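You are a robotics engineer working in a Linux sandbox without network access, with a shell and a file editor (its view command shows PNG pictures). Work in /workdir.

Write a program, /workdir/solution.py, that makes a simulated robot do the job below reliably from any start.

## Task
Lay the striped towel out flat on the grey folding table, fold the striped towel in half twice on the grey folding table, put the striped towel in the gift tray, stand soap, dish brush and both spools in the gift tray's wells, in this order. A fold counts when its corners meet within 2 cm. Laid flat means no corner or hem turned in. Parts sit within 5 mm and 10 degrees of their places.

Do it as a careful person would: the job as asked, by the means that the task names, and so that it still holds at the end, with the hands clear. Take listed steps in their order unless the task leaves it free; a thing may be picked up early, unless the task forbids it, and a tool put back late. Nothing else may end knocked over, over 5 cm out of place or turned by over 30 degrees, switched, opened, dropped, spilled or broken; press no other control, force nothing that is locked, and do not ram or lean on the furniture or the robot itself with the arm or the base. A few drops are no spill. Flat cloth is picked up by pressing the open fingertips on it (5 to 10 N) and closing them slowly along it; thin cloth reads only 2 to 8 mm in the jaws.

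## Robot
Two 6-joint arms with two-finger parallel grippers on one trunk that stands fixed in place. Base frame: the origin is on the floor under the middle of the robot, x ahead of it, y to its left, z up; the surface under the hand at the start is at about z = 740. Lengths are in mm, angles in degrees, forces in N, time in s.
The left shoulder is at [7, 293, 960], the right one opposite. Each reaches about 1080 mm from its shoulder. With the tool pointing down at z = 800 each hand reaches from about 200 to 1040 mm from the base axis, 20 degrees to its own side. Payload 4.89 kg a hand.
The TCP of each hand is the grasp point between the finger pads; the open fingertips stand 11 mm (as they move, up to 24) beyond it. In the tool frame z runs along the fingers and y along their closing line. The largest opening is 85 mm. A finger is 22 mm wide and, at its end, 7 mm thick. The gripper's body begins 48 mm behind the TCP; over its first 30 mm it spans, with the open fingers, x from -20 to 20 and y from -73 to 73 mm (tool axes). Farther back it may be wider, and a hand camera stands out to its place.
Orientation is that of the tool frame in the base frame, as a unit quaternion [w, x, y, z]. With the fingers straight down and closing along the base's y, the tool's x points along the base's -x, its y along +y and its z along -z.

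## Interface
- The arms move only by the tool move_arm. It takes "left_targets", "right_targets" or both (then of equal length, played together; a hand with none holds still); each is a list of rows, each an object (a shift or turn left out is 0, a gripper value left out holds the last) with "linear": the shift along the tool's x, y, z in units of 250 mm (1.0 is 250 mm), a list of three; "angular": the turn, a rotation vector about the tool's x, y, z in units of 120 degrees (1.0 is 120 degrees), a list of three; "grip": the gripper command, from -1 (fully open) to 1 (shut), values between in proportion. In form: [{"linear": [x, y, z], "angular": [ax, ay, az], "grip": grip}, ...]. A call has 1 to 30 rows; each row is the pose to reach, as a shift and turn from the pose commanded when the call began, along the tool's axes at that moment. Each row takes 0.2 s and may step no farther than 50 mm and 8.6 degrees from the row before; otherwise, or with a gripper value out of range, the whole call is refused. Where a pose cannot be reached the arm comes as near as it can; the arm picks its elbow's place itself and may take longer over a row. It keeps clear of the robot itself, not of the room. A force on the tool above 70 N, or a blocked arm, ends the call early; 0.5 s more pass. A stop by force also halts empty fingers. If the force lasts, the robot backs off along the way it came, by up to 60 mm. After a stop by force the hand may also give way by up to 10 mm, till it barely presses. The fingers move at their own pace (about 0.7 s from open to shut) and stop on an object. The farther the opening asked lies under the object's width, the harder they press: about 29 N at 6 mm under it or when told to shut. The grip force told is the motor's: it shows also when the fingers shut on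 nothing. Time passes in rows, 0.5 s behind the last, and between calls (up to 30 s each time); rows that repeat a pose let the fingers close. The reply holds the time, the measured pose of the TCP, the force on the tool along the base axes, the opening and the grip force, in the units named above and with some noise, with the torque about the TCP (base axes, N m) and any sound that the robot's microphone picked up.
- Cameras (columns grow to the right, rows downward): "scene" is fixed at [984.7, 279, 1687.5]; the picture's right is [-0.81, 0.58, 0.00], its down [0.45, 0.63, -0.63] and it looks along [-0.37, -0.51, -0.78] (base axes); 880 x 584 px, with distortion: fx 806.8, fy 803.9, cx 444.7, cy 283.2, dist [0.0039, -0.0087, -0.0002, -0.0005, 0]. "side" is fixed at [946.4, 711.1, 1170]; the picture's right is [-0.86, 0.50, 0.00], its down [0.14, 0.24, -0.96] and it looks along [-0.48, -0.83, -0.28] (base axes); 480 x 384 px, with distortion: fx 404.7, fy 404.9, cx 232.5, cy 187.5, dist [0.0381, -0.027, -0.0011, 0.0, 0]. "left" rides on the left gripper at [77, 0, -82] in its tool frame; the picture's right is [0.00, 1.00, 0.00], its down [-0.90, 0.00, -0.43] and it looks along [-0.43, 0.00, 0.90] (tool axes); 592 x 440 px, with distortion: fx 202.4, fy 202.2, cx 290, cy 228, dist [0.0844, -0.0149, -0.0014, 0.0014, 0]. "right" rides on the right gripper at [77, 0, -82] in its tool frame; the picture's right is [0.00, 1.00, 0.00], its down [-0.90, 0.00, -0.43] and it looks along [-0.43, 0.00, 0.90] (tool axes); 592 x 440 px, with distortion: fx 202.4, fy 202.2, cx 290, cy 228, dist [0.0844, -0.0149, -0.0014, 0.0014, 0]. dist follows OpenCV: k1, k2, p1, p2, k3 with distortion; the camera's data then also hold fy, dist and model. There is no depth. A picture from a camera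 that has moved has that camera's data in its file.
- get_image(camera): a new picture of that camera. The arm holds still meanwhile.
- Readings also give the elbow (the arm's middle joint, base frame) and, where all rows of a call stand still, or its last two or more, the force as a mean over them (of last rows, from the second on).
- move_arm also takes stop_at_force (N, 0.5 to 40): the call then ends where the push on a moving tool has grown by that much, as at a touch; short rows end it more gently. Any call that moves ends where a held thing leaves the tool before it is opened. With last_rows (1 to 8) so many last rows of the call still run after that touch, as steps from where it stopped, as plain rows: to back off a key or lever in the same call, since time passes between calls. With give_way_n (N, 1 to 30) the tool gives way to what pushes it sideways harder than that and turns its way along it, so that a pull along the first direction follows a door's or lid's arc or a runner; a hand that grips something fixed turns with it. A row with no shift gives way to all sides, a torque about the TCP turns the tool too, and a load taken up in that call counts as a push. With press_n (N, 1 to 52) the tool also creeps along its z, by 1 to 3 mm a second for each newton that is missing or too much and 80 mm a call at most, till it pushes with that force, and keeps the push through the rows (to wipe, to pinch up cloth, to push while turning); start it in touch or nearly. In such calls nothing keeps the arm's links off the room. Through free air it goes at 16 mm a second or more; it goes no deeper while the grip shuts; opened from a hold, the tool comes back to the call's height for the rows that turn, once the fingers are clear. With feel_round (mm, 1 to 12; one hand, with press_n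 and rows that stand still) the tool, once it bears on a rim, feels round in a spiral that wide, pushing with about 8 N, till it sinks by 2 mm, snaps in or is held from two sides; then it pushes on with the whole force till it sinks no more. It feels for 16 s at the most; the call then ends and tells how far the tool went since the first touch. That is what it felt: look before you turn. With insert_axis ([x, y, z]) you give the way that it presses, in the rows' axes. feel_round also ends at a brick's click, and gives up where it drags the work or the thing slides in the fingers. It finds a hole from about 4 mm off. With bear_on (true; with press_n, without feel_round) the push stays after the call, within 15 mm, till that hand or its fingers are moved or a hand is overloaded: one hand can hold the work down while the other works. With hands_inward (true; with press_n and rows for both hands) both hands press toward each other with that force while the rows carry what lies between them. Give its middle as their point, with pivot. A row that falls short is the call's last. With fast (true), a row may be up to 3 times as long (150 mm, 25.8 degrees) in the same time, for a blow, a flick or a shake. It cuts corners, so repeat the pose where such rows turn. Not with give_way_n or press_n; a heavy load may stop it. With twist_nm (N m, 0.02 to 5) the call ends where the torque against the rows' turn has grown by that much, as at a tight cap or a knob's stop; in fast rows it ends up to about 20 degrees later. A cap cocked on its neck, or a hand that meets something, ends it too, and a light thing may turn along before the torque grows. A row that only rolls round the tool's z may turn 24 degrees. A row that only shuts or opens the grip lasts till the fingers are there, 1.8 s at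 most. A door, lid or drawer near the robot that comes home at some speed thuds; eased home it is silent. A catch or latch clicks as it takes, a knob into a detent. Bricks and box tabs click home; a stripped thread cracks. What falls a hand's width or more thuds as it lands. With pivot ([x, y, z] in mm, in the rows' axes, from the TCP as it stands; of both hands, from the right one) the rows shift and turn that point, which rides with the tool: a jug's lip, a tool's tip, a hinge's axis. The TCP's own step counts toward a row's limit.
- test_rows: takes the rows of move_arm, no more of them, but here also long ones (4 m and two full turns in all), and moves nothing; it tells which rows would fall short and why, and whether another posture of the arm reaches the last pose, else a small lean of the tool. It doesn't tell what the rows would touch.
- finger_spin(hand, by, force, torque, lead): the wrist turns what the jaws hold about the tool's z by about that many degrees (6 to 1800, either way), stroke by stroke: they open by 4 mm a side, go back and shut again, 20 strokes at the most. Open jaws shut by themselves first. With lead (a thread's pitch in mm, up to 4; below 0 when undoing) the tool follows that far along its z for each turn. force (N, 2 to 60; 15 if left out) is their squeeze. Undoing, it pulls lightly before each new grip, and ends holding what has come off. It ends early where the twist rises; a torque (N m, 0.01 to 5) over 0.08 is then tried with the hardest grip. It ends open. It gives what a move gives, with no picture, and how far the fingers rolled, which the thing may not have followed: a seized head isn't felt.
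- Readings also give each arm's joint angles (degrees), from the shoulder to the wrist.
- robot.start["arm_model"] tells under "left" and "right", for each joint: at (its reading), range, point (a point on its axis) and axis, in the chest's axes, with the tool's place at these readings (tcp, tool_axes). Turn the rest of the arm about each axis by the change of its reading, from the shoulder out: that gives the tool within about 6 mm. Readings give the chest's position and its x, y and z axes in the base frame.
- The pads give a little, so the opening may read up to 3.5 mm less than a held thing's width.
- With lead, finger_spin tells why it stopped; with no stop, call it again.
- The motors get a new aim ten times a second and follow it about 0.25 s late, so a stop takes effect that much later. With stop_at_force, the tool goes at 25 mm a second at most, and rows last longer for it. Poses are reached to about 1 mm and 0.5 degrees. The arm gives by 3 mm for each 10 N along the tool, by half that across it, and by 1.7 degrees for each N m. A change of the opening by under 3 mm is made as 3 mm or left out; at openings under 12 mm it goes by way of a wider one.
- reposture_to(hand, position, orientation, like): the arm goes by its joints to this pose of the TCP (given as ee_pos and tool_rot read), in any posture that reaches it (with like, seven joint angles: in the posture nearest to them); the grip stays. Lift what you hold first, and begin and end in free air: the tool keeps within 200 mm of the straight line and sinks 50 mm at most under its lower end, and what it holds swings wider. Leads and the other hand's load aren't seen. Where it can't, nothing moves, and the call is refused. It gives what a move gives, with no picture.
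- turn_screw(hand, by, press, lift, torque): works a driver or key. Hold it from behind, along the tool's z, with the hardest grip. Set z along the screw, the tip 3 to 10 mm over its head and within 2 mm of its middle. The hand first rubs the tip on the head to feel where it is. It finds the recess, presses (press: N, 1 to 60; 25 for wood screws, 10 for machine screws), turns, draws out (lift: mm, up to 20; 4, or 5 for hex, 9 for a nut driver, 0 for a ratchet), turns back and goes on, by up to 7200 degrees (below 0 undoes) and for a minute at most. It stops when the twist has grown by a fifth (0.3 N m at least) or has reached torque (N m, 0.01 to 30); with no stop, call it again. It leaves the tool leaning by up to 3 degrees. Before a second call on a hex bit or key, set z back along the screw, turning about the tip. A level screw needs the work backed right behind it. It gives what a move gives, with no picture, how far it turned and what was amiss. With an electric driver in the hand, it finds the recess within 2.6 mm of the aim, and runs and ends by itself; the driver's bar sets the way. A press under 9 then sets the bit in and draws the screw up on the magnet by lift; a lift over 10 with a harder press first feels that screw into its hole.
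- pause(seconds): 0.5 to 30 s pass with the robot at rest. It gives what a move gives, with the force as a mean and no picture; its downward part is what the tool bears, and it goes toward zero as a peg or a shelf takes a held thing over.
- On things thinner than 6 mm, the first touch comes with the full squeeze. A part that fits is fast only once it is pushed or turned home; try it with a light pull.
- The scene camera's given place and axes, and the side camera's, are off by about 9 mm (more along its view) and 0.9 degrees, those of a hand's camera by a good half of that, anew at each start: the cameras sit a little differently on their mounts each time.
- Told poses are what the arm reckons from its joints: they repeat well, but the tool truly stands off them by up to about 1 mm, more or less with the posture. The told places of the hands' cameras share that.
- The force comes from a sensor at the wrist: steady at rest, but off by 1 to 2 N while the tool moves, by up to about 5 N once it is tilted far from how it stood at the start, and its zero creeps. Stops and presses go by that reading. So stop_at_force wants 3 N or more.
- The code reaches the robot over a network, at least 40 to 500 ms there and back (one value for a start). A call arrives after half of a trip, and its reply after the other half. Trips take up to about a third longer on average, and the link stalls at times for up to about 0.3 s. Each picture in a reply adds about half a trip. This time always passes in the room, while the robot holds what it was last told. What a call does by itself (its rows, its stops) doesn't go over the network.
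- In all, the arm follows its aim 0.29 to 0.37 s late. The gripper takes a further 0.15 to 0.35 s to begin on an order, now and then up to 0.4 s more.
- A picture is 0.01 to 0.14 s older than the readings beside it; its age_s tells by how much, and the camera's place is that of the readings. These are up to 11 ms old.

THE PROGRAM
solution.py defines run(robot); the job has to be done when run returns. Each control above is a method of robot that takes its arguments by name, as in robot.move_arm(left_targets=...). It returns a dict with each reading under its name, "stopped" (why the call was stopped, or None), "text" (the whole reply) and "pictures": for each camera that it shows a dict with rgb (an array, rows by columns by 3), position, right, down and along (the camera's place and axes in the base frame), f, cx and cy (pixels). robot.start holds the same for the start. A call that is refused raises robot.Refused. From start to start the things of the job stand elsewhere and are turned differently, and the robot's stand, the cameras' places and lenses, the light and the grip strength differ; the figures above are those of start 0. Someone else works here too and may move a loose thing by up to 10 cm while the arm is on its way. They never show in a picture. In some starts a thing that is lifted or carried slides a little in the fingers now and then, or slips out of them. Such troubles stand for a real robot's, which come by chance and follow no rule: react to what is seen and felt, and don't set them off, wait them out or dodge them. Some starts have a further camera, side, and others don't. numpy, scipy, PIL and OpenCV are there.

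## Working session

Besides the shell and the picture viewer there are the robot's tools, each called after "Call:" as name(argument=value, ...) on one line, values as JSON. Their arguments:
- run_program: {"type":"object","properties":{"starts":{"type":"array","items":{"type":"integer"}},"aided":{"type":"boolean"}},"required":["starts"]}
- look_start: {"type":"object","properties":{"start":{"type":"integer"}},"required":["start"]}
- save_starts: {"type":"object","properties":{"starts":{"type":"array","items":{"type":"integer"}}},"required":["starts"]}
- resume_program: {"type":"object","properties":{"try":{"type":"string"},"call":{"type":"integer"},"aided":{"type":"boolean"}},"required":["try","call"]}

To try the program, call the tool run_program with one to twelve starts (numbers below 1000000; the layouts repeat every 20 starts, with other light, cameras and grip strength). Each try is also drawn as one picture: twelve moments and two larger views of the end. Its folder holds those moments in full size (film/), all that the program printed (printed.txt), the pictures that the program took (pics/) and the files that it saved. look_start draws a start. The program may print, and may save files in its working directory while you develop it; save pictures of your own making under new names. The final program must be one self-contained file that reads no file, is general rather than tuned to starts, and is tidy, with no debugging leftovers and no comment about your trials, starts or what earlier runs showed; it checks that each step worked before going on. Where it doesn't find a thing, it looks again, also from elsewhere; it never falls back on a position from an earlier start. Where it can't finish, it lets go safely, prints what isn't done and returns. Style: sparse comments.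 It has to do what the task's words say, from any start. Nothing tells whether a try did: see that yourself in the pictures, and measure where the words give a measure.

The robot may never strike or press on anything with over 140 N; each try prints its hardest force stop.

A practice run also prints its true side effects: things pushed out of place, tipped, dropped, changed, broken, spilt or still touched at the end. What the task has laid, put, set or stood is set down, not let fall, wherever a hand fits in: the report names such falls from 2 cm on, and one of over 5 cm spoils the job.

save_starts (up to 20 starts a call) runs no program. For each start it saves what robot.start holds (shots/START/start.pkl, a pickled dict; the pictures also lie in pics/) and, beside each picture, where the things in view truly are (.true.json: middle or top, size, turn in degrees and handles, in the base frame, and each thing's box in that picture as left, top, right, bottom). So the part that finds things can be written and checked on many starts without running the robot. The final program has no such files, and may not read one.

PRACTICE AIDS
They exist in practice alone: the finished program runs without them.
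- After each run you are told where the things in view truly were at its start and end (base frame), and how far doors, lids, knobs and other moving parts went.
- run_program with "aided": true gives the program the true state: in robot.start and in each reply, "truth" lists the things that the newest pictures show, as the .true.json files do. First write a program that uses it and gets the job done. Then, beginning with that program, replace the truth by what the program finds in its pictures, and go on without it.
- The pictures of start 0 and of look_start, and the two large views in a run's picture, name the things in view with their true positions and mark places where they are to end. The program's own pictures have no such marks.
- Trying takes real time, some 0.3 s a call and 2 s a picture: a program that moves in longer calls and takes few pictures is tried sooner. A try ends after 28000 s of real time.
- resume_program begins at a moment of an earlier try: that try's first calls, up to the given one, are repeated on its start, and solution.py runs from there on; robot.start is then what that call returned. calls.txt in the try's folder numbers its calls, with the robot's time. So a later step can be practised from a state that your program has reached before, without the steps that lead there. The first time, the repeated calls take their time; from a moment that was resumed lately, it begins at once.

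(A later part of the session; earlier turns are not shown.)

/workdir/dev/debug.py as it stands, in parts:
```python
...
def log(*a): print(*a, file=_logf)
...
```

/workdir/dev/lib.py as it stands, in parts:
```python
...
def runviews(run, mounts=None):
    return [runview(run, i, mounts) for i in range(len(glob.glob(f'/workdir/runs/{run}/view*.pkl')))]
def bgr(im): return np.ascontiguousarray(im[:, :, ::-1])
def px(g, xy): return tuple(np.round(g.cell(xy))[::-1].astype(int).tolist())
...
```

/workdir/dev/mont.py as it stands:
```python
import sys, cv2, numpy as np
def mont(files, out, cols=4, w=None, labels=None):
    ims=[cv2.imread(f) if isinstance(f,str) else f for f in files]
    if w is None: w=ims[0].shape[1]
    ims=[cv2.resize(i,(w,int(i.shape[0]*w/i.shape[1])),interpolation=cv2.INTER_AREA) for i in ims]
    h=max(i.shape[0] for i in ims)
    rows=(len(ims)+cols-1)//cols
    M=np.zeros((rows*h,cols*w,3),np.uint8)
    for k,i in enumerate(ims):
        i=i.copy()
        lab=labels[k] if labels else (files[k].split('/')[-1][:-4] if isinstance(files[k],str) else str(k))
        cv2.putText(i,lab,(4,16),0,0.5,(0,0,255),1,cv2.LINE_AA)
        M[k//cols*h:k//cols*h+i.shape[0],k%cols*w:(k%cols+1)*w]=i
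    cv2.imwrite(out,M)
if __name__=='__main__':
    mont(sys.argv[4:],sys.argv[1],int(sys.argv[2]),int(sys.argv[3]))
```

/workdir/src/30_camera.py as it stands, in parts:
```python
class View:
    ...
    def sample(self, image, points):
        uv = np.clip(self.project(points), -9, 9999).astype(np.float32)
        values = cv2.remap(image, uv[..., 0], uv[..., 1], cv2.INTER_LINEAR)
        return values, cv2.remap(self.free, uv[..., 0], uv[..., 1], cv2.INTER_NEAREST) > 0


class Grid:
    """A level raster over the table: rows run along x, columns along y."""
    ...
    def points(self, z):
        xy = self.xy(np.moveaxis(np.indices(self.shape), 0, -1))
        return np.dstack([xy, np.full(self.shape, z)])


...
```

```bash
cd /workdir; cat > dev/f6.py <<'E'
import re,sys,glob,numpy as np
sq=lambda a:str(np.asarray(a).round().astype(int).tolist()).replace(' ','')
R=[]
for d in sorted(sum([glob.glob('/workdir/runs/%s_*'%r) for r in sys.argv[1:]],[])):
    L=open(d+'/log.txt').read().split('\n'); flat=None; pin=None
    for i,l in enumerate(L):
        if flat is not None and 'press_n' in l and ' r p' in l and pin is None and 'hold' not in l:
            pin=re.findall(r'p\[(.*?)\] y(-?\d+) .*? w([\d.]+)',l)
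        m=re.match(r'TOWEL (\d+s )?(.*?) (\[\[\d+, -?\d+, \d+\].*?\]\]) open',l)
        if not m: continue
        tag,C=m[2],np.array(eval(m[3]),float); D=np.linalg.norm(C[:,None]-C,axis=2); s=np.sort(D[np.triu_indices(4,1)])
        if tag.startswith('edges'): flat=C; pin=None
        elif flat is not None and pin and s[1]<75 and s[2]>200 and C[:,2].max()<765:
            # the half at +y trails first: which is on top?
            lft=np.argsort(-flat[:,1]); a=sorted(lft[:2],key=lambda i:flat[i,0]); b=sorted(lft[2:],key=lambda i:flat[i,0])
            ax=(flat[a[1]]+flat[b[1]]-flat[a[0]]-flat[b[0]])[:2]; ax/=np.linalg.norm(ax); ay=np.array([-ax[1],ax[0]])
            sh=[(flat[a[k]]-flat[b[k]])[:2]@ax for k in (0,1)]
            P=np.array([p[0].split()[:2] for p in pin],float); o=np.argsort(P[:,0])
            off=[(P[o[k]]-(flat[a[k]]+flat[b[k]])[:2]/2)@ay for k in (0,1)]
            dd=np.array([(C[a[k]]-C[b[k]])[:2] for k in (0,1)])
            print(d[-12:],'shear',sq(sh),'ang %4.0f'%np.degrees(np.arctan2(ax[1],ax[0])),'off',sq(off),'near',"lr"[o[0]],[p[1] for p in pin],'w',[pin[k][2] for k in o],'d',sq(dd[:,0]),'u',sq(dd[:,1]),'dz',sq([C[b[k],2]-C[a[k],2] for k in (0,1)]))
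            R.append([*sh,*off,*dd[:,0],*dd[:,1],np.arctan2(ax[1],ax[0])]); flat=None
R=np.array(R); R=R[np.abs(R[:,4:8]).max(1)<15]; print(len(R)); np.set_printoptions(precision=2,suppress=True); print(R.mean(0),R.std(0)); print(np.corrcoef(R.T)[4:8])
E
python3 dev/f6.py 044 051 072 076 | cut -c1-160
```

```text
/044_start40 shear [8,4] ang    0 off [0,0] near r ['0', '-0'] w ['2.8', '2.4'] d [11,8] u [11,0] dz [-1,0]
/044_start46 shear [5,5] ang    1 off [1,-1] near r ['2', '2'] w ['2.6', '2.6'] d [-3,-2] u [-1,3] dz [-1,-8]
/044_start48 shear [2,4] ang    0 off [0,0] near r ['-0', '1'] w ['2.4', '2.8'] d [2,1] u [2,1] dz [-1,-4]
/044_start51 shear [-2,-2] ang   -0 off [0,0] near r ['-0', '-0'] w ['2.5', '2.5'] d [-5,-5] u [0,1] dz [-5,-8]
/044_start55 shear [7,3] ang    2 off [2,-1] near r ['2', '2'] w ['2.9', '2.6'] d [8,15] u [8,34] dz [-6,0]
/044_start57 shear [-3,-3] ang   -0 off [1,2] near r ['0', '0'] w ['2.3', '2.3'] d [-1,-5] u [0,-1] dz [-7,-8]
/044_start59 shear [-4,-4] ang   -2 off [0,0] near r ['-1', '-1'] w ['2.4', '2.4'] d [4,2] u [5,-3] dz [0,-1]
/044_start63 shear [7,-1] ang    1 off [1,0] near r ['1', '0'] w ['2.4', '2.4'] d [8,2] u [1,-2] dz [0,-12]
/044_start72 shear [-7,-4] ang   -1 off [2,0] near r ['-1', '-1'] w ['2.4', '2.4'] d [-5,-4] u [1,1] dz [-1,-2]
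/044_start73 shear [1,1] ang    1 off [0,-1] near r ['1', '1'] w ['2.5', '2.8'] d [-3,-2] u [3,5] dz [-2,-7]
/051_start60 shear [6,-2] ang    5 off [4,3] near r ['6', '5'] w ['2.8', '2.4'] d [1,-7] u [1,4] dz [-11,-1]
/051_start61 shear [-1,6] ang    0 off [4,4] near r ['1', '1'] w ['2.2', '3.0'] d [-3,0] u [0,4] dz [-2,-6]
/051_start61 shear [-5,-1] ang   -5 off [4,5] near r ['-4', '-5'] w ['2.2', '2.2'] d [-3,0] u [6,1] dz [-1,-7]
/051_start62 shear [3,1] ang   -1 off [1,1] near r ['-1', '-1'] w ['2.4', '2.4'] d [6,4] u [5,4] dz [-4,-3]
/051_start64 shear [5,1] ang    0 off [4,3] near r ['0', '0'] w ['2.2', '2.2'] d [7,2] u [4,1] dz [-2,-10]
/051_start65 shear [5,4] ang    1 off [4,4] near r ['1', '1'] w ['2.7', '2.3'] d [6,5] u [3,-1] dz [-1,-4]
/051_start65 shear [10,4] ang    1 off [3,2] near r ['0', '1'] w ['2.7', '2.3'] d [7,5] u [4,3] dz [1,-2]
/051_start66 shear [2,-2] ang    1 off [3,3] near r ['1', '1'] w ['2.8', '2.4'] d [-4,-5] u [1,-1] dz [-1,-4]
/051_start67 shear [-12,-8] ang    1 off [4,5] near r ['1', '1'] w ['2.4', '2.4'] d [-9,-8] u [6,2] dz [0,-19]
/051_start68 shear [-7,-5] ang   -2 off [2,3] near r ['-2', '-2'] w ['2.4', '2.8'] d [-3,-3] u [3,0] dz [-1,-4]
/051_start68 shear [9,7] ang    0 off [6,3] near r ['-0', '-0'] w ['2.4', '6.0'] d [10,3] u [-3,7] dz [-12,-2]
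/051_start69 shear [4,1] ang   -0 off [3,0] near r ['-0', '-0'] w ['2.5', '2.5'] d [-3,-5] u [2,6] dz [-2,-1]
/051_start69 shear [1,6] ang    1 off [3,3] near r ['1', '0'] w ['2.2', '2.5'] d [0,1] u [-1,0] dz [-6,-2]
/051_start71 shear [4,4] ang   -0 off [3,2] near r ['0', '-0'] w ['2.2', '2.2'] d [7,7] u [6,0] dz [4,-3]
/051_start71 shear [1,3] ang    1 off [4,3] near r ['1', '1'] w ['3.0', '2.2'] d [3,5] u [16,1] dz [4,-2]
/051_start74 shear [2,2] ang   -0 off [5,4] near r ['-0', '-0'] w ['2.4', '2.4'] d [9,6] u [5,-1] dz [-5,-2]
/051_start75 shear [-12,-5] ang   -1 off [3,4] near r ['-0', '-0'] w ['2.4', '2.4'] d [-7,-4] u [13,6] dz [2,-8]
/072_start80 shear [-6,-6] ang  -13 off [1,2] near r ['-12', '-12'] w ['2.9', '2.5'] d [-3,-4] u [2,2] dz [-1,-1]
/072_start81 shear [-1,5] ang    0 off [-1,-2] near r ['0', '0'] w ['2.7', '2.3'] d [1,1] u [5,14] dz [-13,2]
/072_start82 shear [3,7] ang   -2 off [2,-1] near r ['-2', '-3'] w ['2.4', '2.4'] d [5,5] u [5,14] dz [-11,-1]
/072_start82 shear [-2,-1] ang    4 off [0,-1] near r ['4', '4'] w ['2.4', '2.4'] d [-4,-4] u [2,3] dz [-1,-1]
/072_start83 shear [5,2] ang    1 off [0,-1] near r ['1', '0'] w ['2.4', '2.4'] d [6,6] u [1,2] dz [-1,-1]
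/072_start83 shear [-1,-4] ang   -2 off [1,1] near r ['-2', '-2'] w ['2.4', '2.9'] d [3,2] u [4,4] dz [0,-1]
/072_start84 shear [8,3] ang    1 off [0,-2] near r ['0', '0'] w ['2.8', '2.5'] d [3,-3] u [8,6] dz [-3,0]
/072_start84 shear [6,4] ang    1 off [1,-1] near r ['1', '1'] w ['2.8', '2.8'] d [0,-3] u [-12,3] dz [0,0]
/072_start85 shear [-1,2] ang   -0 off [0,-1] near r ['-0', '-0'] w ['2.5', '2.9'] d [-3,-1] u [1,5] dz [-1,-4]
/072_start85 shear [-11,-12] ang   -0 off [-1,0] near r ['0', '0'] w ['2.9', '2.5'] d [-8,-12] u [2,5] dz [0,-7]
/072_start85 shear [-6,-1] ang   -0 off [0,1] near r ['-0', '-0'] w ['2.5', '2.9'] d [-7,-5] u [3,12] dz [-3,-4]
/072_start86 shear [-2,-3] ang   -0 off [0,0] near r ['0', '0'] w ['2.9', '2.5'] d [5,4] u [17,4] dz [1,-3]
/072_start87 shear [-2,3] ang    2 off [-1,0] near r ['2', '2'] w ['2.9', '2.5'] d [-2,-3] u [0,6] dz [-10,-5]
/072_start87 shear [6,2] ang    0 off [1,0] near r ['0', '0'] w ['2.9', '2.9'] d [-1,-3] u [1,5] dz [-1,-9]
/072_start87 shear [-4,2] ang   -1 off [-1,0] near r ['-1', '-1'] w ['2.9', '2.9'] d [-3,-3] u [5,3] dz [-3,-10]
/072_start88 shear [-4,-5] ang   -1 off [0,1] near r ['-0', '-0'] w ['2.8', '2.8'] d [-3,-5] u [0,1] dz [-1,-4]
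/072_start88 shear [-10,0] ang   -0 off [-1,0] near r ['0', '0'] w ['2.8', '2.4'] d [-4,-1] u [2,2] dz [0,-6]
/072_start88 shear [-5,0] ang    0 off [-1,-1] near r ['0', '0'] w ['2.8', '2.4'] d [-4,-2] u [2,4] dz [0,-5]
/072_start89 shear [2,1] ang    1 off [0,0] near r ['1', '1'] w ['2.4', '2.4'] d [0,-2] u [1,4] dz [-1,-10]
/072_start89 shear [-11,-10] ang   -0 off [0,3] near r ['1', '1'] w ['2.4', '2.4'] d [-8,-9] u [5,-6] dz [0,-16]
/072_start90 shear [4,-2] ang   -0 off [0,-1] near r ['0', '0'] w ['2.9', '2.9'] d [0,-4] u [2,3] dz [-10,-6]
/072_start90 shear [1,-1] ang   -0 off [0,0] near r ['-0', '-0'] w ['2.4', '2.4'] d [3,-1] u [2,0] dz [-1,-5]
/072_start90 shear [-5,-2] ang   -1 off [0,1] near r ['-1', '-1'] w ['2.9', '2.4'] d [-1,-2] u [2,1] dz [-3,-6]
/072_start91 shear [-1,-1] ang    1 off [2,1] near r ['1', '1'] w ['2.5', '2.8'] d [-5,-6] u [-3,6] dz [-2,-5]
/072_start91 shear [0,4] ang   -1 off [0,1] near r ['-1', '-1'] w ['2.8', '2.8'] d [-13,1] u [20,3] dz [-1,-3]
076_start200 shear [-2,-2] ang    0 off [1,1] near r ['0', '0'] w ['2.4', '2.4'] d [-3,-4] u [3,1] dz [-5,-9]
076_start200 shear [-1,-3] ang    0 off [1,1] near r ['0', '0'] w ['2.4', '2.4'] d [-1,-6] u [3,-4] dz [0,-23]
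076_start201 shear [-1,-1] ang    1 off [0,-1] near r ['1', '1'] w ['2.3', '2.3'] d [-2,-2] u [3,2] dz [-6,-4]
076_start201 shear [5,1] ang    2 off [0,-1] near r ['2', '2'] w ['2.3', '2.3'] d [16,19] u [34,-1] dz [-1,0]
076_start201 shear [-6,-5] ang   -1 off [-1,0] near r ['-1', '-1'] w ['2.3', '2.3'] d [21,20] u [18,-6] dz [4,0]
076_start203 shear [0,2] ang    0 off [1,-1] near r ['-0', '-0'] w ['2.4', '2.4'] d [3,3] u [4,5] dz [-6,-5]
076_start204 shear [-3,-2] ang    1 off [0,1] near r ['1', '1'] w ['2.4', '2.4'] d [-1,0] u [1,-4] dz [-3,0]
076_start205 shear [0,-1] ang   -5 off [2,1] near r ['-5', '-5'] w ['2.5', '2.5'] d [4,3] u [6,2] dz [1,-1]
076_start206 shear [-6,-10] ang    1 off [-1,1] near r ['1', '1'] w ['2.5', '2.5'] d [-5,-8] u [-1,-2] dz [-1,-12]
076_start206 shear [-2,-2] ang   -0 off [-1,-1] near r ['-0', '-0'] w ['2.5', '2.9'] d [-6,-9] u [1,2] dz [-3,-12]
076_start207 shear [0,2] ang    0 off [0,-2] near r ['-0', '-0'] w ['2.5', '2.5'] d [2,2] u [8,4] dz [-6,-1]
076_start207 shear [2,-5] ang    0 off [0,-2] near r ['-0', '-0'] w ['2.5', '2.5'] d [5,0] u [0,7] dz [-1,-1]
076_start208 shear [-2,5] ang    1 off [1,-1] near r ['1', '1'] w ['2.3', '2.3'] d [8,5] u [7,3] dz [-4,-3]
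076_start209 shear [1,2] ang   -2 off [0,-1] near r ['-2', '-2'] w ['2.5', '2.5'] d [2,-3] u [3,5] dz [-1,0]
076_start210 shear [1,-6] ang    0 off [-1,-1] near r ['0', '0'] w ['2.4', '2.4'] d [9,21] u [35,62] dz [0,-1]
076_start211 shear [-6,0] ang    0 off [0,0] near r ['0', '1'] w ['2.3', '2.9'] d [-5,-1] u [2,8] dz [-4,-7]
076_start211 shear [3,0] ang    2 off [1,1] near r ['2', '2'] w ['2.3', '2.3'] d [9,6] u [5,-2] dz [-3,-6]
62
[-0.5  -0.22  1.04  0.75  0.06 -1.24  2.61  2.68 -0.  ] [5.28 4.18 1.63 1.76 4.99 4.37 3.46 3.78 0.04]
[[ 0.74  0.55  0.26 -0.06  1.    0.86  0.19 -0.06  0.04]
 [ 0.55  0.67  0.26 -0.02  0.86  1.    0.3   0.02 -0.05]
 [-0.16 -0.03  0.03  0.09  0.19  0.3   1.    0.02 -0.17]
 [ 0.1   0.36 -0.09 -0.34 -0.06  0.02  0.02  1.    0.01]]
```

```bash
cd /workdir; cat dev/fl.py; python3 dev/fl.py 076 | cut -c1-900
```

```text
import sys,re,glob,numpy as np
# compact flatten history: true hem lengths and widths at each look
for run in sys.argv[1:]:
  for d in sorted(glob.glob('/workdir/runs/%s*'%run)):
    out=[]
    for l in open(d+'/log.txt'):
        m=re.match(r'TOWEL (\d+)s (\w+) (.*?) ?(\[\[.*\]\]) open ([\d.]+)',l)
        if not m: continue
        t,tag,rest,C,op=m.groups(); C=np.array(eval(C)); L=lambda i,j:int(np.linalg.norm(C[i]-C[j]))
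        if tag=='flatten': out.append('\n  %ss A%s(%d,%d|%d,%d)'%(t,rest.split()[1],L(0,1),L(2,3),L(1,2),L(3,0)))
        elif tag=='span': out.append('span'+rest)
        elif tag=='pair': out.append('pair'+('U' if rest.endswith('1') and 'under 1' in rest else '')+('0' if 'side 0' in rest else ''))
        elif tag=='trailing': out.append('hang')
        elif tag=='smooth': out.append('s%d(%d,%d)'%(rest.split('whole')[1].count(',')+1,L(0,1),L(2,3)))
        elif tag=='edges': out.append('edges')
    print(d.split('/')[-1],' '.join(out))<string>:1: SyntaxWarning: list indices must be integers or slices, not tuple; perhaps you missed a comma?
Traceback (most recent call last):
  File "/workdir/dev/fl.py", line 9, in <module>
    t,tag,rest,C,op=m.groups(); C=np.array(eval(C)); L=lambda i,j:int(np.linalg.norm(C[i]-C[j]))
                                           ~~~~^^^
  File "<string>", line 1, in <module>
TypeError: list indices must be integers or slices, not tuple
```

```bash
cd /workdir; cat > dev/fl.py <<'E'
import sys,re,glob,numpy as np
# compact flatten history: true hem lengths and widths at each look
for run in sys.argv[1:]:
  for d in sorted(glob.glob('/workdir/runs/%s*'%run)):
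    out=[]
    for l in open(d+'/log.txt'):
        m=re.match(r'TOWEL (\d+)s (\w+) (.*?) ?(\[\[\d+, -?\d+, \d+\].*?\]\]) open ([\d.]+)',l)
        if not m: continue
        t,tag,rest,C,op=m.groups(); C=np.array(eval(C)); L=lambda i,j:int(np.linalg.norm(C[i]-C[j]))
        if tag=='flatten': out.append('|%s A%s'%(t,rest.split()[1][1:]))
        elif tag=='span': out.append(rest)
        elif tag=='pair': out.append('p'+('U' if rest.endswith('1') and 'under 1' in rest else '')+('0' if 'side 0' in rest else ''))
        elif tag=='trailing': out.append('hang')
        elif tag=='smooth': out.append('s%d'%(rest.split('whole')[1].count(',')+1))
        elif tag=='edges': out.append('FLAT%s'%t)
        elif tag=='unfold': out.append(('\n    U' if 'first' in rest else '')+rest.split()[-1])
        elif tag=='setback': out.append('X')
    print(d.split('start')[-1],' '.join(out))
E
python3 dev/fl.py 076 | cut -c1-700
```

```text
200 |35 A.21 hang 380 |105 A.42 p 272 |143 A.88 s1 p 285 |192 A.00 s4 s4 FLAT221 
    U0.0 
    U2.4 |475 A.29 hang 289 |537 A.62 p 287 |573 A.62 p 287 |609 A.62 hang 407 |678 A.62 p 260 |718 A.97 s3 s4 s4 s4 s4 FLAT808
201 |32 A.22 hang 385 |94 A.59 p 271 |133 A.99 s4 s4 s4 FLAT184 X 
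    U2.1 2.3 333 |423 A.01 s4 s4 FLAT448 X 
    U2.3 |555 A.32 hang 368 |621 A.61 p 286 |662 A.99 s4 s4 FLAT693 X
202 |40 A.23 hang 336 |109 A.40 hang 300 |176 A.41 hang 315 |245 A.54 p 285 |282 A.59 p 300 |317 A.55 p 315 |352 A.54 hang |401 A.33 hang 229 |466 A.41 hang 393 |533 A.41 hang 381 |602 A.38 hang 359 |670 A.58 p 285
203 |31 A.25 hang 350 |96 A.51 p 286 |132 A.43 p 270 |169 A.43 hang 308 |234 A.99 s4 s4 s4 FLAT276 X 
    U7.1 |425 A.25 hang |461 A.27 hang 340 |530 A.68 p 214 |567 A.91 s3 p 286 |614 A.96 s3 p 286 |662 A.97 s3 p 286 |711 A.96 s3 p 286
204 |32 A.27 hang 310 |96 A.39 hang 388 |160 A.61 p 286 |191 A.99 s4 s4 FLAT214 
    U6.7 2.4 203 |445 A.48 p 229 |479 A.82 p 258 |512 A.85 p 214 |545 A.85 pU 229 |571 A.70 p 216 |602 A.84 p 231 |633 A.80 pU 214 |662 A.67 p 230 |692 A.81 hang 421
205 |32 A.19 hang 362 |97 A.54 p 291 |130 A.97 s3 s4 s4 FLAT178 X 
    U1.1 |330 A.27 hang 226 |388 A.39 hang 230 |446 A.37 hang 218 |508 A.34 hang 399 |567 A.44 p 277 |602 A.41 p 270 |636 A.40 hang |668 A.29 hang |709 A.21 hang |748 A.21 hang 318
206 |36 A.20 hang 246 |99 A.45 hang 402 |168 A.63 p 257 |202 A.00 s4 s4 FLAT227 
    U2.5 |458 A.29 hang 392 |519 A.54 p 296 |553 A.99 s4 s4 FLAT581 X
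207 |40 A.26 hang 372 |105 A.53 p 286 |141 A.95 s3 s3 s3 pU 286 |222 A.80 p 285 |258 A.01 s4 s4 FLAT285 X 
    U6.8 |447 A.25 hang 402 |512 A.49 hang 402 |579 A.61 p 291 |615 A.98 s3 s3 pU 286 |677 A.81 p 286 |712 A.00 s4 s4 FLAT739
208 |29 A.26 hang 383 |95 A.46 p 292 |133 A.92 s2 p 302 |186 A.94 s3 p 291 |235 A.99 s3 s3 pU 286 |292 A.83 p 288 |323 A.01 s3 s4 s4 FLAT370 X 
    U7.9 |530 A.28 hang 359 |591 A.49 hang 336 |654 A.54 hang 351 |717 A.56 p0 |735 A.54 hang 415
209 |33 A.25 |55 A.25 hang 411 |122 A.73 p 302 |162 A.01 s2 s2 pU 291 |223 A.80 p 286 |258 A.02 s3 s4 s4 s4 FLAT325 
    U2.5 7.6 195 |591 A.55 hang 315 |662 A.44 p 199 |699 A.75 p 215 |736 A.81 p 243
210 |31 A.24 hang 276 |102 A.55 p 200 |140 A.54 p 227 |177 A.62 p 218 |210 A.68 hang 408 |275 A.51 hang 375 |344 A.56 p 285 |384 A.74 p0 |403 A.76 p 271 |438 A.92 s3 p0 |467 A.90 s3 p0 |496 A.88 p 228 |530 A.89 pU 258 |562 A.72 hang 328 |625 A.56 p 247 |662 A.92 s3 p 285 |706 A.96 s4 s4 FLAT732 X
211 |29 A.26 hang 323 |91 A.55 p 286 |127 A.64 hang 394 |194 A.48 p 286 |231 A.97 s4 s4 FLAT260 
    U2.3 2.0 332 |495 A.01 s4 s4 FLAT522 X 
    U0.0 
    U0.0 |660 A.25 hang |694 A.20 hang X
```

```bash
cd /workdir; cat > dev/f7.py <<'E'
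import re,sys,glob,numpy as np
sq=lambda a:str(np.asarray(a).round().astype(int).tolist()).replace(' ','')
for d in sorted(glob.glob('/workdir/runs/%s_*'%sys.argv[1])):
    L=open(d+'/log.txt').read().split('\n'); last=None
    for i,l in enumerate(L):
        m=re.match(r'TOWEL (\d+)s (.*?) (\[\[\d+, -?\d+, \d+\].*?\]\]) open',l)
        if not m: continue
        C=np.array(eval(m[3]),float)
        if m[2].startswith('unfold first'):
            g=lambda l:(np.array(re.search(r'p\[(.*?)\]',l)[1].split(),float),re.search(r'f\[(.*?)\]',l)[1].split()[-1],re.search(r'w([\d.]+)$',l)[1])
            p,f,w=g(L[i-2]); o=np.argsort(-last[:,2])
            s=d[-3:]+' '+m[1]+' '+m[2][13:]+' z%.0f f%s '%(p[2]-764,f)+sq(last[o]-np.r_[p[:2],740])+' moved '+sq((C-last)[o][:,:2])
            for k in range(i+1,i+8):
                if 'press_n' in L[k] and ' l p' in L[k] and 'hold' in L[k] and ' r p' not in L[k]:
                    q,f,w=g(L[k]); s+=' || z%.0f f%s w%s'%(q[2]-764,f,g(L[k+1])[2]); break
            else: q=None
            if q is not None:
                for k in range(i+1,len(L)):
                    n=re.match(r'TOWEL (\d+)s (.*?) (\[\[\d+, -?\d+, \d+\].*?\]\]) open',L[k])
                    if n: s+=' '+n[2][:8]+sq(np.array(eval(n[3]))[o]-np.r_[q[:2],740]); break
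            print(s)
        last=C
E
python3 dev/f7.py 076 | cut -c1-260
```

```text
200 431 0.0 z5 f6.3 [[-11,16,9],[-22,20,5],[-24,14,5],[-15,13,1]] moved [[0,-14],[1,-1],[1,2],[1,-1]]
200 452 2.4 z4 f5.8 [[-11,15,7],[-21,22,4],[-24,17,4],[-14,13,1]] moved [[1,-15],[0,-2],[1,0],[1,-1]] || z3 f5.9 w0.0 flatten [[167,-85,33],[-2,18,4],[-4,15,5],[2,8,1]]
201 382 2.1 z4 f4.3 [[-13,17,8],[-26,11,6],[-24,10,4],[-23,4,1]] moved [[0,-16],[1,-10],[0,-9],[2,-9]] || z3 f8. w2.3 unfold s[[103,-99,56],[-15,1,3],[-13,20,7],[-13,14,1]]
201 530 2.3 z4 f0.7 [[-16,14,2],[244,16,1],[225,18,1],[-32,-20,1]] moved [[1,-11],[-3,2],[-4,2],[0,9]] || z1 f0.2 w0.0 flatten [[184,-160,29],[244,21,1],[224,21,1],[160,-158,35]]
203 406 7.1 z5 f4.4 [[-3,15,20],[-36,18,7],[-37,16,6],[-46,8,2]] moved [[-8,-9],[3,-3],[6,-4],[2,2]] || z5 f0. w0.0 flatten [[146,-40,12],[148,-15,4],[144,-12,5],[107,3,2]]
204 411 6.7 z3 f6. [[-26,9,10],[-26,18,7],[-15,13,7],[-25,14,1]] moved [[2,-3],[2,5],[1,-11],[3,5]] || z3 f0.9 w2.4 unfold s[[97,-93,61],[-3,14,2],[107,-93,60],[0,26,1]]
205 307 1.1 z4 f6.2 [[21,14,10],[-37,20,5],[-32,20,5],[-13,-92,1]] moved [[-4,-3],[7,-2],[7,-2],[0,2]] || z5 f0.3 w0.0 flatten [[141,-112,1],[-23,17,3],[-17,19,3],[-2,-91,2]]
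206 435 2.5 z3 f5.4 [[-11,15,4],[-13,18,2],[-9,18,1],[76,-40,1]] moved [[2,-14],[2,3],[2,3],[1,0]] || z5 f1.4 w0.0 flatten [[144,-124,14],[-8,20,2],[-4,19,1],[92,-42,3]]
207 425 6.8 z2 f7.4 [[20,16,9],[-29,19,6],[6,-86,1],[-31,21,1]] moved [[0,-12],[15,2],[1,6],[17,-1]] || z1 f0.1 w0.0 flatten [[187,-92,15],[134,-19,25],[51,-80,1],[72,24,1]]
208 503 7.9 z3 f6.9 [[-9,12,21],[-36,12,11],[-35,17,3],[-34,15,1]] moved [[-5,-8],[4,-4],[2,3],[1,1]] || z3 f1.8 w0.0 flatten [[151,-155,12],[148,-151,28],[-2,21,4],[-6,20,1]]
209 543 2.5 z3 f6.2 [[-13,17,7],[-12,14,3],[-10,15,2],[47,-89,1]] moved [[1,-14],[6,0],[4,0],[-1,3]] || z2 f7.3 w7.6 unfold s[[89,-108,59],[9,12,2],[5,15,1],[60,-80,1]]
211 452 2.3 z4 f4.7 [[-8,13,18],[-22,15,17],[-28,15,7],[-24,14,2]] moved [[-3,-12],[2,10],[5,11],[4,9]] || z3 f9.3 w2.0 unfold s[[103,-102,59],[-15,15,4],[-17,24,4],[-15,22,1]]
211 637 0.0 z4 f0.6 [[54,9,21],[29,14,15],[14,12,5],[27,21,4]] moved [[0,0],[0,0],[0,0],[0,0]]
211 654 0.0 z2 f0.9 [[53,11,21],[28,16,15],[13,14,5],[26,23,4]] moved [[-3,-1],[-3,-2],[-3,-15],[-3,-3]]
```

```bash
cd /workdir; for d in runs/076_*; do grep -B3 -h "^TOWEL [0-9]*s pinched" $d/log.txt | grep "^  \[" | sed -E 's/\[[0-9.]+\|[0-9.]+s\] //; s/\{.*\} None//; s/l\[[^]]*\]//g; s/p\[ *[0-9.]+ +[-0-9.]+ +([0-9.]+) *\] y-?[0-9]+/\1/g; s/f\[ *[-0-9.]+ +[-0-9.]+ +([-0-9.]+) *\]/f\1/g' | tr -s ' ' | paste - - - | sed "s/^/${d: -3}/"; done | cut -c1-230
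```

```text
200 l 778.4 f0.1 w40.1 r 778.5 f0. w40.3	 l 764.7 f7.5 w40.3 r 765.3 f5.8 w40.8	 l 766.5 f6.1 w4.8 r 767.4 f7.1 w3.1
200 l 779.2 f0.1 w40.1 r 778.8 f0. w40.1	 l 764.7 f8.1 w40.3 r 765.6 f6.1 w40.3	 l 766.7 f5.2 w6.0 r 767.4 f7.3 w4.1
201 l 778.7 f0.1 w39.9 r 778.8 f0.9 w40.3	 l 765.4 f8.2 w39.9 r 764.6 f3.7 w40.3	 l 768. f7. w7.6 r 766.3 f6.9 w4.8
203 l 778.9 f0.5 w40.1 r 779.1 f0.5 w40.1	 l 764.2 f7.4 w40.8 r 765.3 f6.6 w40.5	 l 766.3 f4.3 w4.1 r 767.5 f6.7 w3.7
204 l 778.6 f1. w40.3 r 778.9 f0.3 w40.3	 l 764.9 f3. w40.3 r 763.4 f7.7 w40.8	 l 766.5 f5.9 w7.7 r 765.2 f8.9 w6.7
205 l 778.8 f0.8 w40.1 r 778.5 f0.1 w39.5	 l 765.1 f4.8 w40.1 r 764.6 f6.4 w40.1	 l 766.7 f8. w3.2 r 766.5 f6.9 w2.9
206 l 778.2 f0.9 w40.5 r 778.5 f0.4 w40.1	 l 768.7 f0.9 w40.5 r 763.8 f8.1 w40.5	 l 766.5 f5.8 w2.9 r 765.8 f5.1 w3.2
206 l 778.7 f1.3 w40.1 r 778.1 f0.7 w40.5	 l 770.8 f1. w40.1 r 769. f0.9 w40.5	 l 766.6 f2.5 w0.4 r 766.2 f3.6 w3.6
206 l 778. f0.6 w44.1	 l 763.8 f7.3 w44.5	 l 766.3 f7.8 w4.4
207 l 779.3 f0.7 w39.5 r 778.8 f-0.6 w39.5	 l 764.6 f8.3 w40.1 r 763.9 f7.3 w40.5	 l 766.4 f6.4 w3.2 r 765.8 f6.7 w3.2
207 l 778.3 f0.8 w39.5 r 778.6 f-1. w40.5	 l 764.7 f5.4 w40.1 r 763.7 f7.9 w41.2	 l 766.3 f7.1 w2.9 r 765.8 f6.5 w4.8
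208 l 778.2 f0.9 w40.3 r 778.6 f-0.1 w40.3	 l 764.5 f6.4 w40.9 r 764.2 f6.6 w40.9	 l 766.7 f6.1 w9.6 r 765.8 f8. w4.3
209 l 778.1 f0.2 w40.3 r 778.7 f0.3 w40.0	 l 765.3 f8.3 w40.7 r 764.2 f6.4 w40.3	 l 767.1 f7.6 w2.9 r 766.1 f7.7 w3.6
210 l 778.6 f0.1 w40.5 r 779.3 f0.9 w40.5	 l 763.4 f8.4 w40.7 r 766.3 f0.6 w40.5	 l 765.1 f5.2 w2.8 r 766.2 f8. w4.3
211 l 778.6 f0.3 w40.3 r 778.7 f0.6 w40.3	 l 764.6 f7.7 w40.9 r 764.4 f6.2 w40.9	 l 766.8 f7.6 w4.0 r 766.5 f6.1 w7.2
211 l 778.5 f0.3 w39.6 r 778.5 f0.7 w40.0	 l 764.8 f7.5 w40.3 r 764.8 f6.4 w40.3	 l 766.6 f8.5 w9.5 r 767. f7.6 w3.2
```

```bash
cd /workdir; cat dev/sn.py; ls runs/076_start202/note* | wc -l; python3 - <<'E'
import cv2,glob,numpy as np
def row(run,idx):
    fs=sorted(glob.glob(f'/workdir/runs/076_start{run}/note*.png'))
    return [cv2.resize(cv2.imread(fs[i]),(324,234),interpolation=cv2.INTER_AREA) for i in idx if i<len(fs)]
L=row(202,range(0,20))
L+=[0*L[0]]*(-len(L)%5)
cv2.imwrite('/tmp/a.png',np.vstack([np.hstack(L[i:i+5]) for i in range(0,len(L),5)]))
E
```

```text
import cv2, sys, numpy as np, glob
ims=[cv2.imread(f) for r in sys.argv[2:] for f in sorted(glob.glob(f'/workdir/runs/{r}*/snaps.png'))]
T=[[im[i:i+300,j:j+380] for i in range(0,im.shape[0],300) for j in range(0,im.shape[1],380)] for im in ims]
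T=[[t for t in row if t.any()] for row in T]; n=max(map(len,T)); k=float(sys.argv[1])
out=np.vstack([np.hstack(row+[0*row[0]]*(n-len(row))) for row in T])
cv2.imwrite('/tmp/a.png',cv2.resize(out,None,fx=k,fy=k,interpolation=cv2.INTER_AREA))
20
```

View /tmp/a.png

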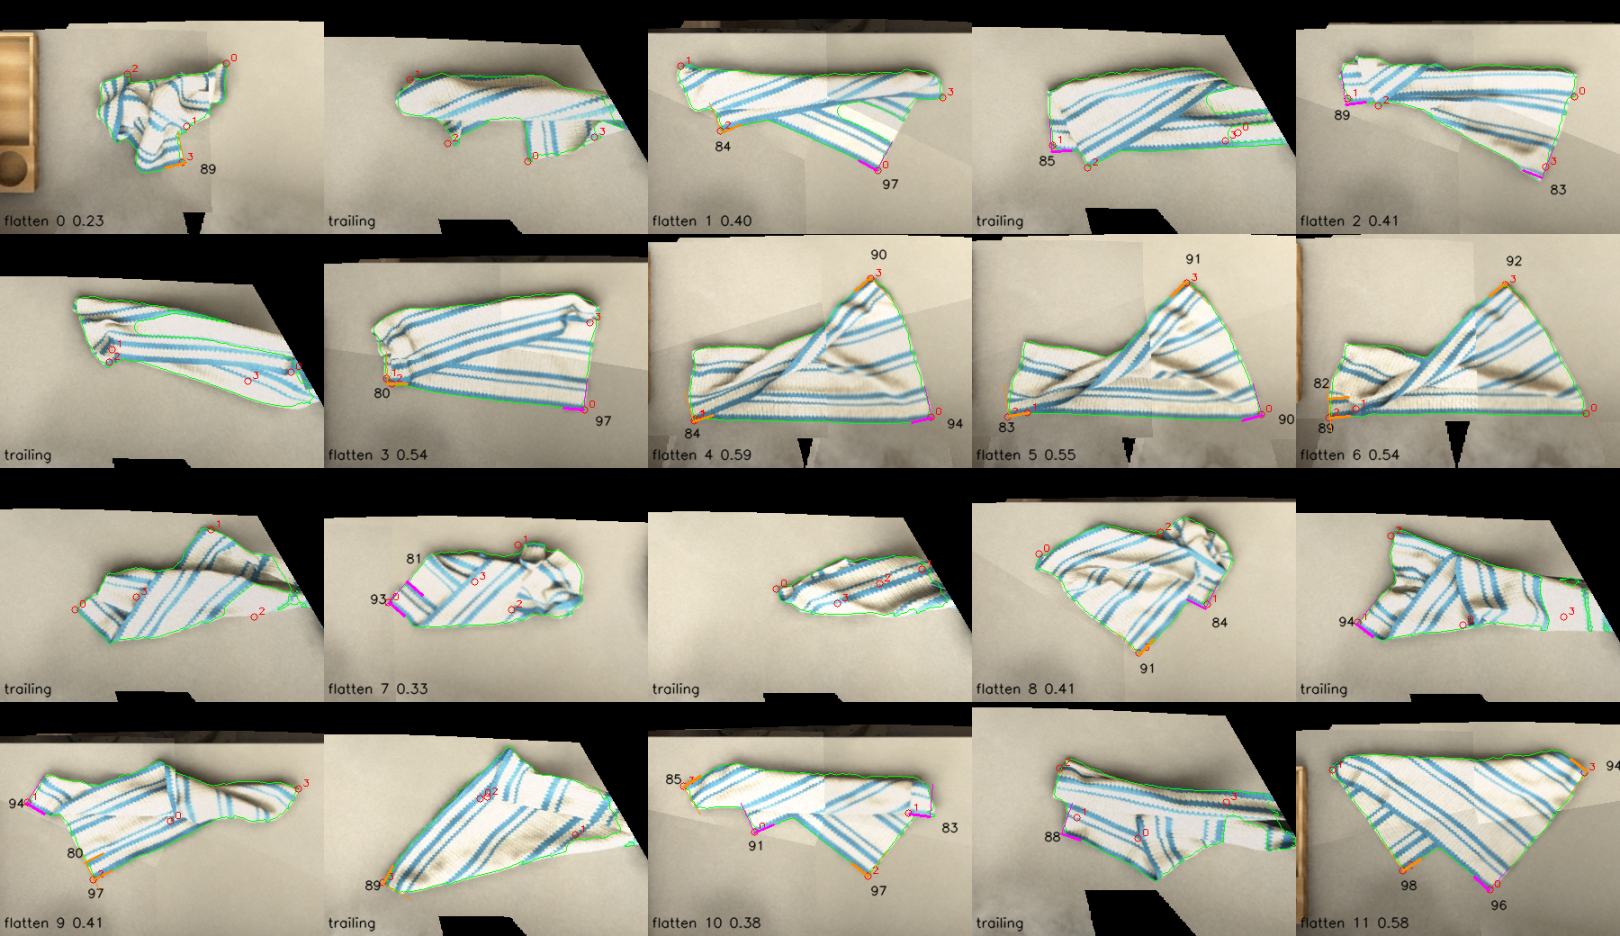

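```bash
cd /workdir; cat > dev/t27.py <<'E'
exec(open('/workdir/dev/lib.py').read())
import re
L=[]
for run,t in (('076_start210',784),('076_start201',500),('076_start201',744),('072_start91',1120),('076_start200',267),('076_start207',335)):
    vs=[v for v in runviews(run)]
    log=open(f'/workdir/runs/{run}/log.txt').read().split('\n')
    i=min((k for k,l in enumerate(log) if ' fold1 ' in l),key=lambda k:abs(int(log[k].split()[1][:-1])-t))
    idx=[int(l.split()[2]) for l in log[:i] if l.startswith('  look')][-5:]
    C=np.array(eval(re.search(r'(\[\[\d+, -?\d+, \d+\].*?\]\]) open',log[i])[1]),float); o=np.argsort(C[:,0])
    row=[]
    for k,c,h,st in ((idx[0],C[:,:2].mean(0)-(0,98),160,1.6),(idx[1],C[o[:2],:2].mean(0)+(25,-25),66,0.66),(idx[3],C[o[2:],:2].mean(0)-(25,25),66,0.66)):
        g=Grid(c,h,st); im=bgr(vs[k].sample(vs[k].rgb,g.points(746))[0])[:200,:200].copy()
        for p in C: cv2.circle(im,px(g,p),2,(0,0,255) if p[2]>742.5 else (0,160,0),1)
        row.append(cv2.resize(im,(270,270),interpolation=cv2.INTER_CUBIC))
    L.append(np.hstack(row))
cv2.imwrite('/tmp/a.png',np.vstack([np.hstack(L[i:i+2]) for i in range(0,6,2)]))
E
python3 dev/t27.py
```

```text
(no output)
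```

View /tmp/a.png

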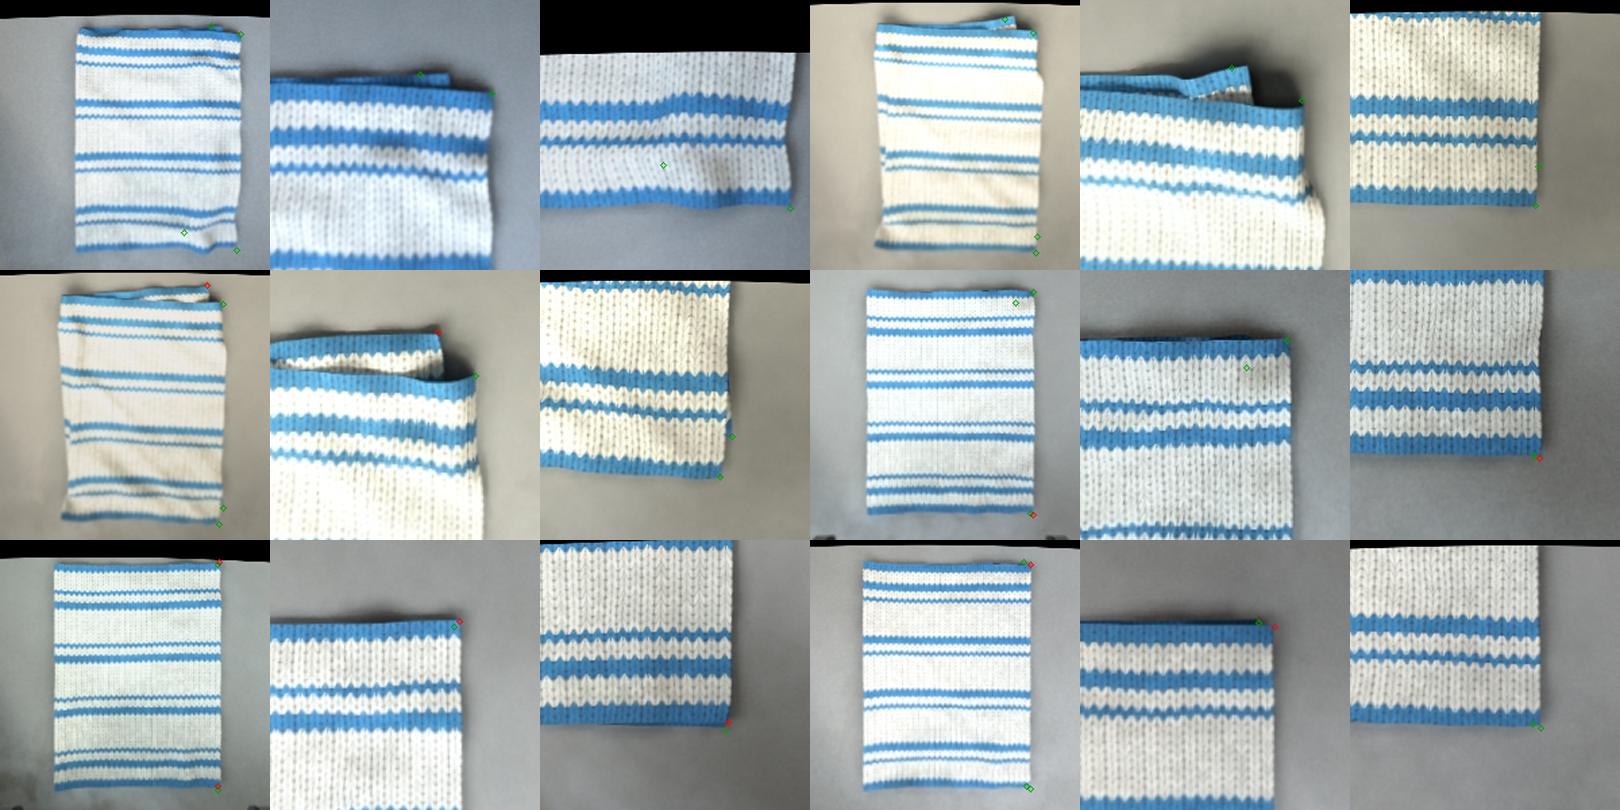

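```bash
cd /workdir; cat > dev/f8.py <<'E'
import re,sys,glob,numpy as np
R=[]
for d in sorted(sum([glob.glob('/workdir/runs/%s_*'%r) for r in sys.argv[1:]],[])):
    out=[]
    for l in open(d+'/log.txt'):
        m=re.match(r'TOWEL (\d+)s smooth \[(.*?)\] whole \[0, 1, 2, 3\] (\[\[\d+, -?\d+, \d+\].*?\]\]) open',l)
        if l.startswith('TOWEL') and ' flatten ' in l and out and out[-1]!='|': out.append('|')
        if not m: continue
        s=np.array(m[2].split(),float); C=np.array(eval(m[3]),float); c=C[:,:2]-C[:,:2].mean(0)
        o=[np.argmax(c@np.array(w)) for w in ((1,-1),(1,1),(-1,1),(-1,-1))]; P=C[o,:2]
        t=472-np.linalg.norm(P[0]-P[2]),472-np.linalg.norm(P[1]-P[3])
        out.append('%s(%.0f,%.0f)'%(str(s.astype(int).tolist()).replace(' ',''),*t)); R.append((s[1],s[4],*t))
    if '076' in d: print(d[-3:],*out)
R=np.array(R); print((R[:,:2]-R[:,2:]).mean(0),(R[:,:2]-R[:,2:]).std(0),((R[:,1]-R[:,0])-(R[:,3]-R[:,2])).mean(),((R[:,1]-R[:,0])-(R[:,3]-R[:,2])).std())
E
python3 dev/f8.py 076 072 | cut -c1-330; tail -22 runs/076_start211/log.txt | cut -c1-260
```

```text
200 [3,-5,-2,3,7,-2](-5,7) [-1,-3,-3,-4,-1,1](-3,-1) | [40,23,-2,16,24,6](23,25) [0,8,0,13,5,6](8,9) [4,4,-1,-4,4,8](3,5) [5,0,-1,-3,1,-1](0,2)
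201 [3,-1,0,20,19,4](-1,22) [7,-4,0,-3,13,4](-5,14) [-2,-4,-4,-4,-5,-4](-4,-3) | [-1,7,-1,6,3,10](8,4) [-1,1,-1,3,-3,-2](1,-2) | [-2,24,6,13,-2,15](22,1) [-1,-3,0,-2,0,-1](-2,3)
202
203 [0,2,1,9,4,1](3,4) [1,1,1,-3,3,5](-0,1) [2,0,1,-2,1,1](-0,-2) |
204 [0,9,1,0,-5,4](9,-0) [-2,-1,-1,-2,-3,-1](-1,2) |
205 [8,15,2,8,1,4](16,-4) [3,-4,-4,-3,0,-4](-4,-3) |
206 [5,7,-2,1,-1,2](4,4) [0,-2,-3,-1,1,2](-4,6) | [0,-6,0,-1,15,11](-7,19) [-2,-4,-5,-3,-5,-3](-3,-0)
207 [0,6,2,0,-4,1](7,-6) [1,-4,-2,-4,-1,-3](-3,-4) | [10,13,3,5,-1,-1](17,-5) [-1,-2,-4,2,2,1](-2,-1)
208 [27,16,4,-1,11,3](17,12) [-3,2,4,0,1,3](1,-0) |
209 [33,18,15,1,22,4](22,21) [0,1,9,0,7,3](6,5) [3,0,-3,1,3,3](3,2) |
210 [16,25,3,17,0,1](28,1) [2,1,-2,5,3,1](1,4)
211 [-3,3,3,20,9,2](4,9) [-1,0,4,-3,3,4](0,4) | [-2,2,0,4,7,9](2,7) [-2,0,1,3,-2,-4](1,-1) |
[-1.08599299 -2.38902125] [3.83259113 6.09608898] -1.3030282541631524 6.924252707341928
TOWEL 719s trailing [[488, 440, 852], [509, 294, 750], [503, 424, 841], [491, 431, 850]] open 0.2 top 866.0 sides [179. 159.  17.  10.] diag [ 25. 171.]
   corners [([502.0, 280.0], 1, np.float64(0.85))]
  [721.7|6.2s] {} None r p[516.4 312.  870.1] y15 l[0. 0.] f[-0.1 -0.9  1.5] w43.9
  [723.4|5.3s] {'pace': 30, 'hold': True} None r p[516.2 312.1 778.6] y15 l[0. 0.] f[0.1 0.3 0.7] w43.9
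  [725.7|6.0s] {'hold': 7, 'press_n': 8} None r p[516.3 312.7 764.2] y15 l[ 0. -0.] f[-0.8 -0.5  6.7] w44.5
  [728.3|9.7s] {'press_n': 8} None r p[510.9 333.7 766.7] y15 l[-0. -0.] f[ 0.5  0.6 10. ] w2.3
  [731.4|11.6s] {'pace': 36} fell short l p[ 569.   208.7 1049.3] y3 l[2. 1.] f[27.4  9.5  7.7] w4.0 r p[ 552.   105.3 1040.1] y3 l[-2.  0.] f[-27.2  -8.1  -7.5] w2.3
SHORT clock: 731.4
left_ee_pos: [569.0, 208.7, 1049.3]
left_tool_rot: [-0.017, -0.024, 0.999, -0.012]
left 
  [733.5|9.1s] {'pace': 35} None l p[572.2 210.6 809.2] y3 l[2. 1.] f[ 6.1 -1.6  2.7] w4.0 r p[548.2 106.1 812.7] y3 l[-2.  0.] f[-6.3  2.6 -2.8] w2.3
  [735.1|4.8s] {} None l p[569.7 212.1 807.5] y3 l[2. 1.] f[ 9.  11.5 -2.6] w48.4 r p[552.5 101.9 811.7] y3 l[-2.  0.] f[ -9.  -10.4   2.4] w48.4
  [736.1|2.8s] {} None l p[570.6 211.  868.9] y3 l[0. 0.] f[17.3 17.8 -4.5] w47.2 r p[550.7 105.4 870.4] y3 l[0. 0.] f[-17.3 -16.5   3.8] w47.5
  [740.9|3.3s] {} fell short l p[ 589.8  238.4 1011.1] y-2 l[-0. -0.] f[-0.2 -0.4  0.8] w84.8 r p[ 597.9    9.8 1009.9] y-1 l[1. 1.] f[-0.4  0.3  0.4] w85.1
SHORT clock: 740.9
left_ee_pos: [589.8, 238.4, 1011.1]
left_tool_rot: [0.003, 0.014, 1.0, 0.004]
left_forc , 1.0]]
TOWEL 741s setback a move ended early (fell short) [[535, 235, 751], [537, 105, 751], [545, 203, 766], [536, 220, 753]] open 0.2 top 806.0 sides [130.  99.  23.  15.] diag [ 37. 115.]
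  [741.8|1.2s] {} None l p[ 589.8  238.4 1010.9] y-2 l[-0. -0.] f[-0.1 -0.2  0.3] w84.8 r p[ 597.7    9.7 1010. ] y-1 l[1. 1.] f[-0.2  0.   0.2] w85.1
  [744.3|1.4s] {} None l p[ 399.1  418.6 1020.2] y0 l[0. 0.] f[-0.9  0.  -0.2] w84.8 r p[ 400.7 -329.7 1018.3] y0 l[0. 0.] f[0.2 0.9 0.3] w85.1
```

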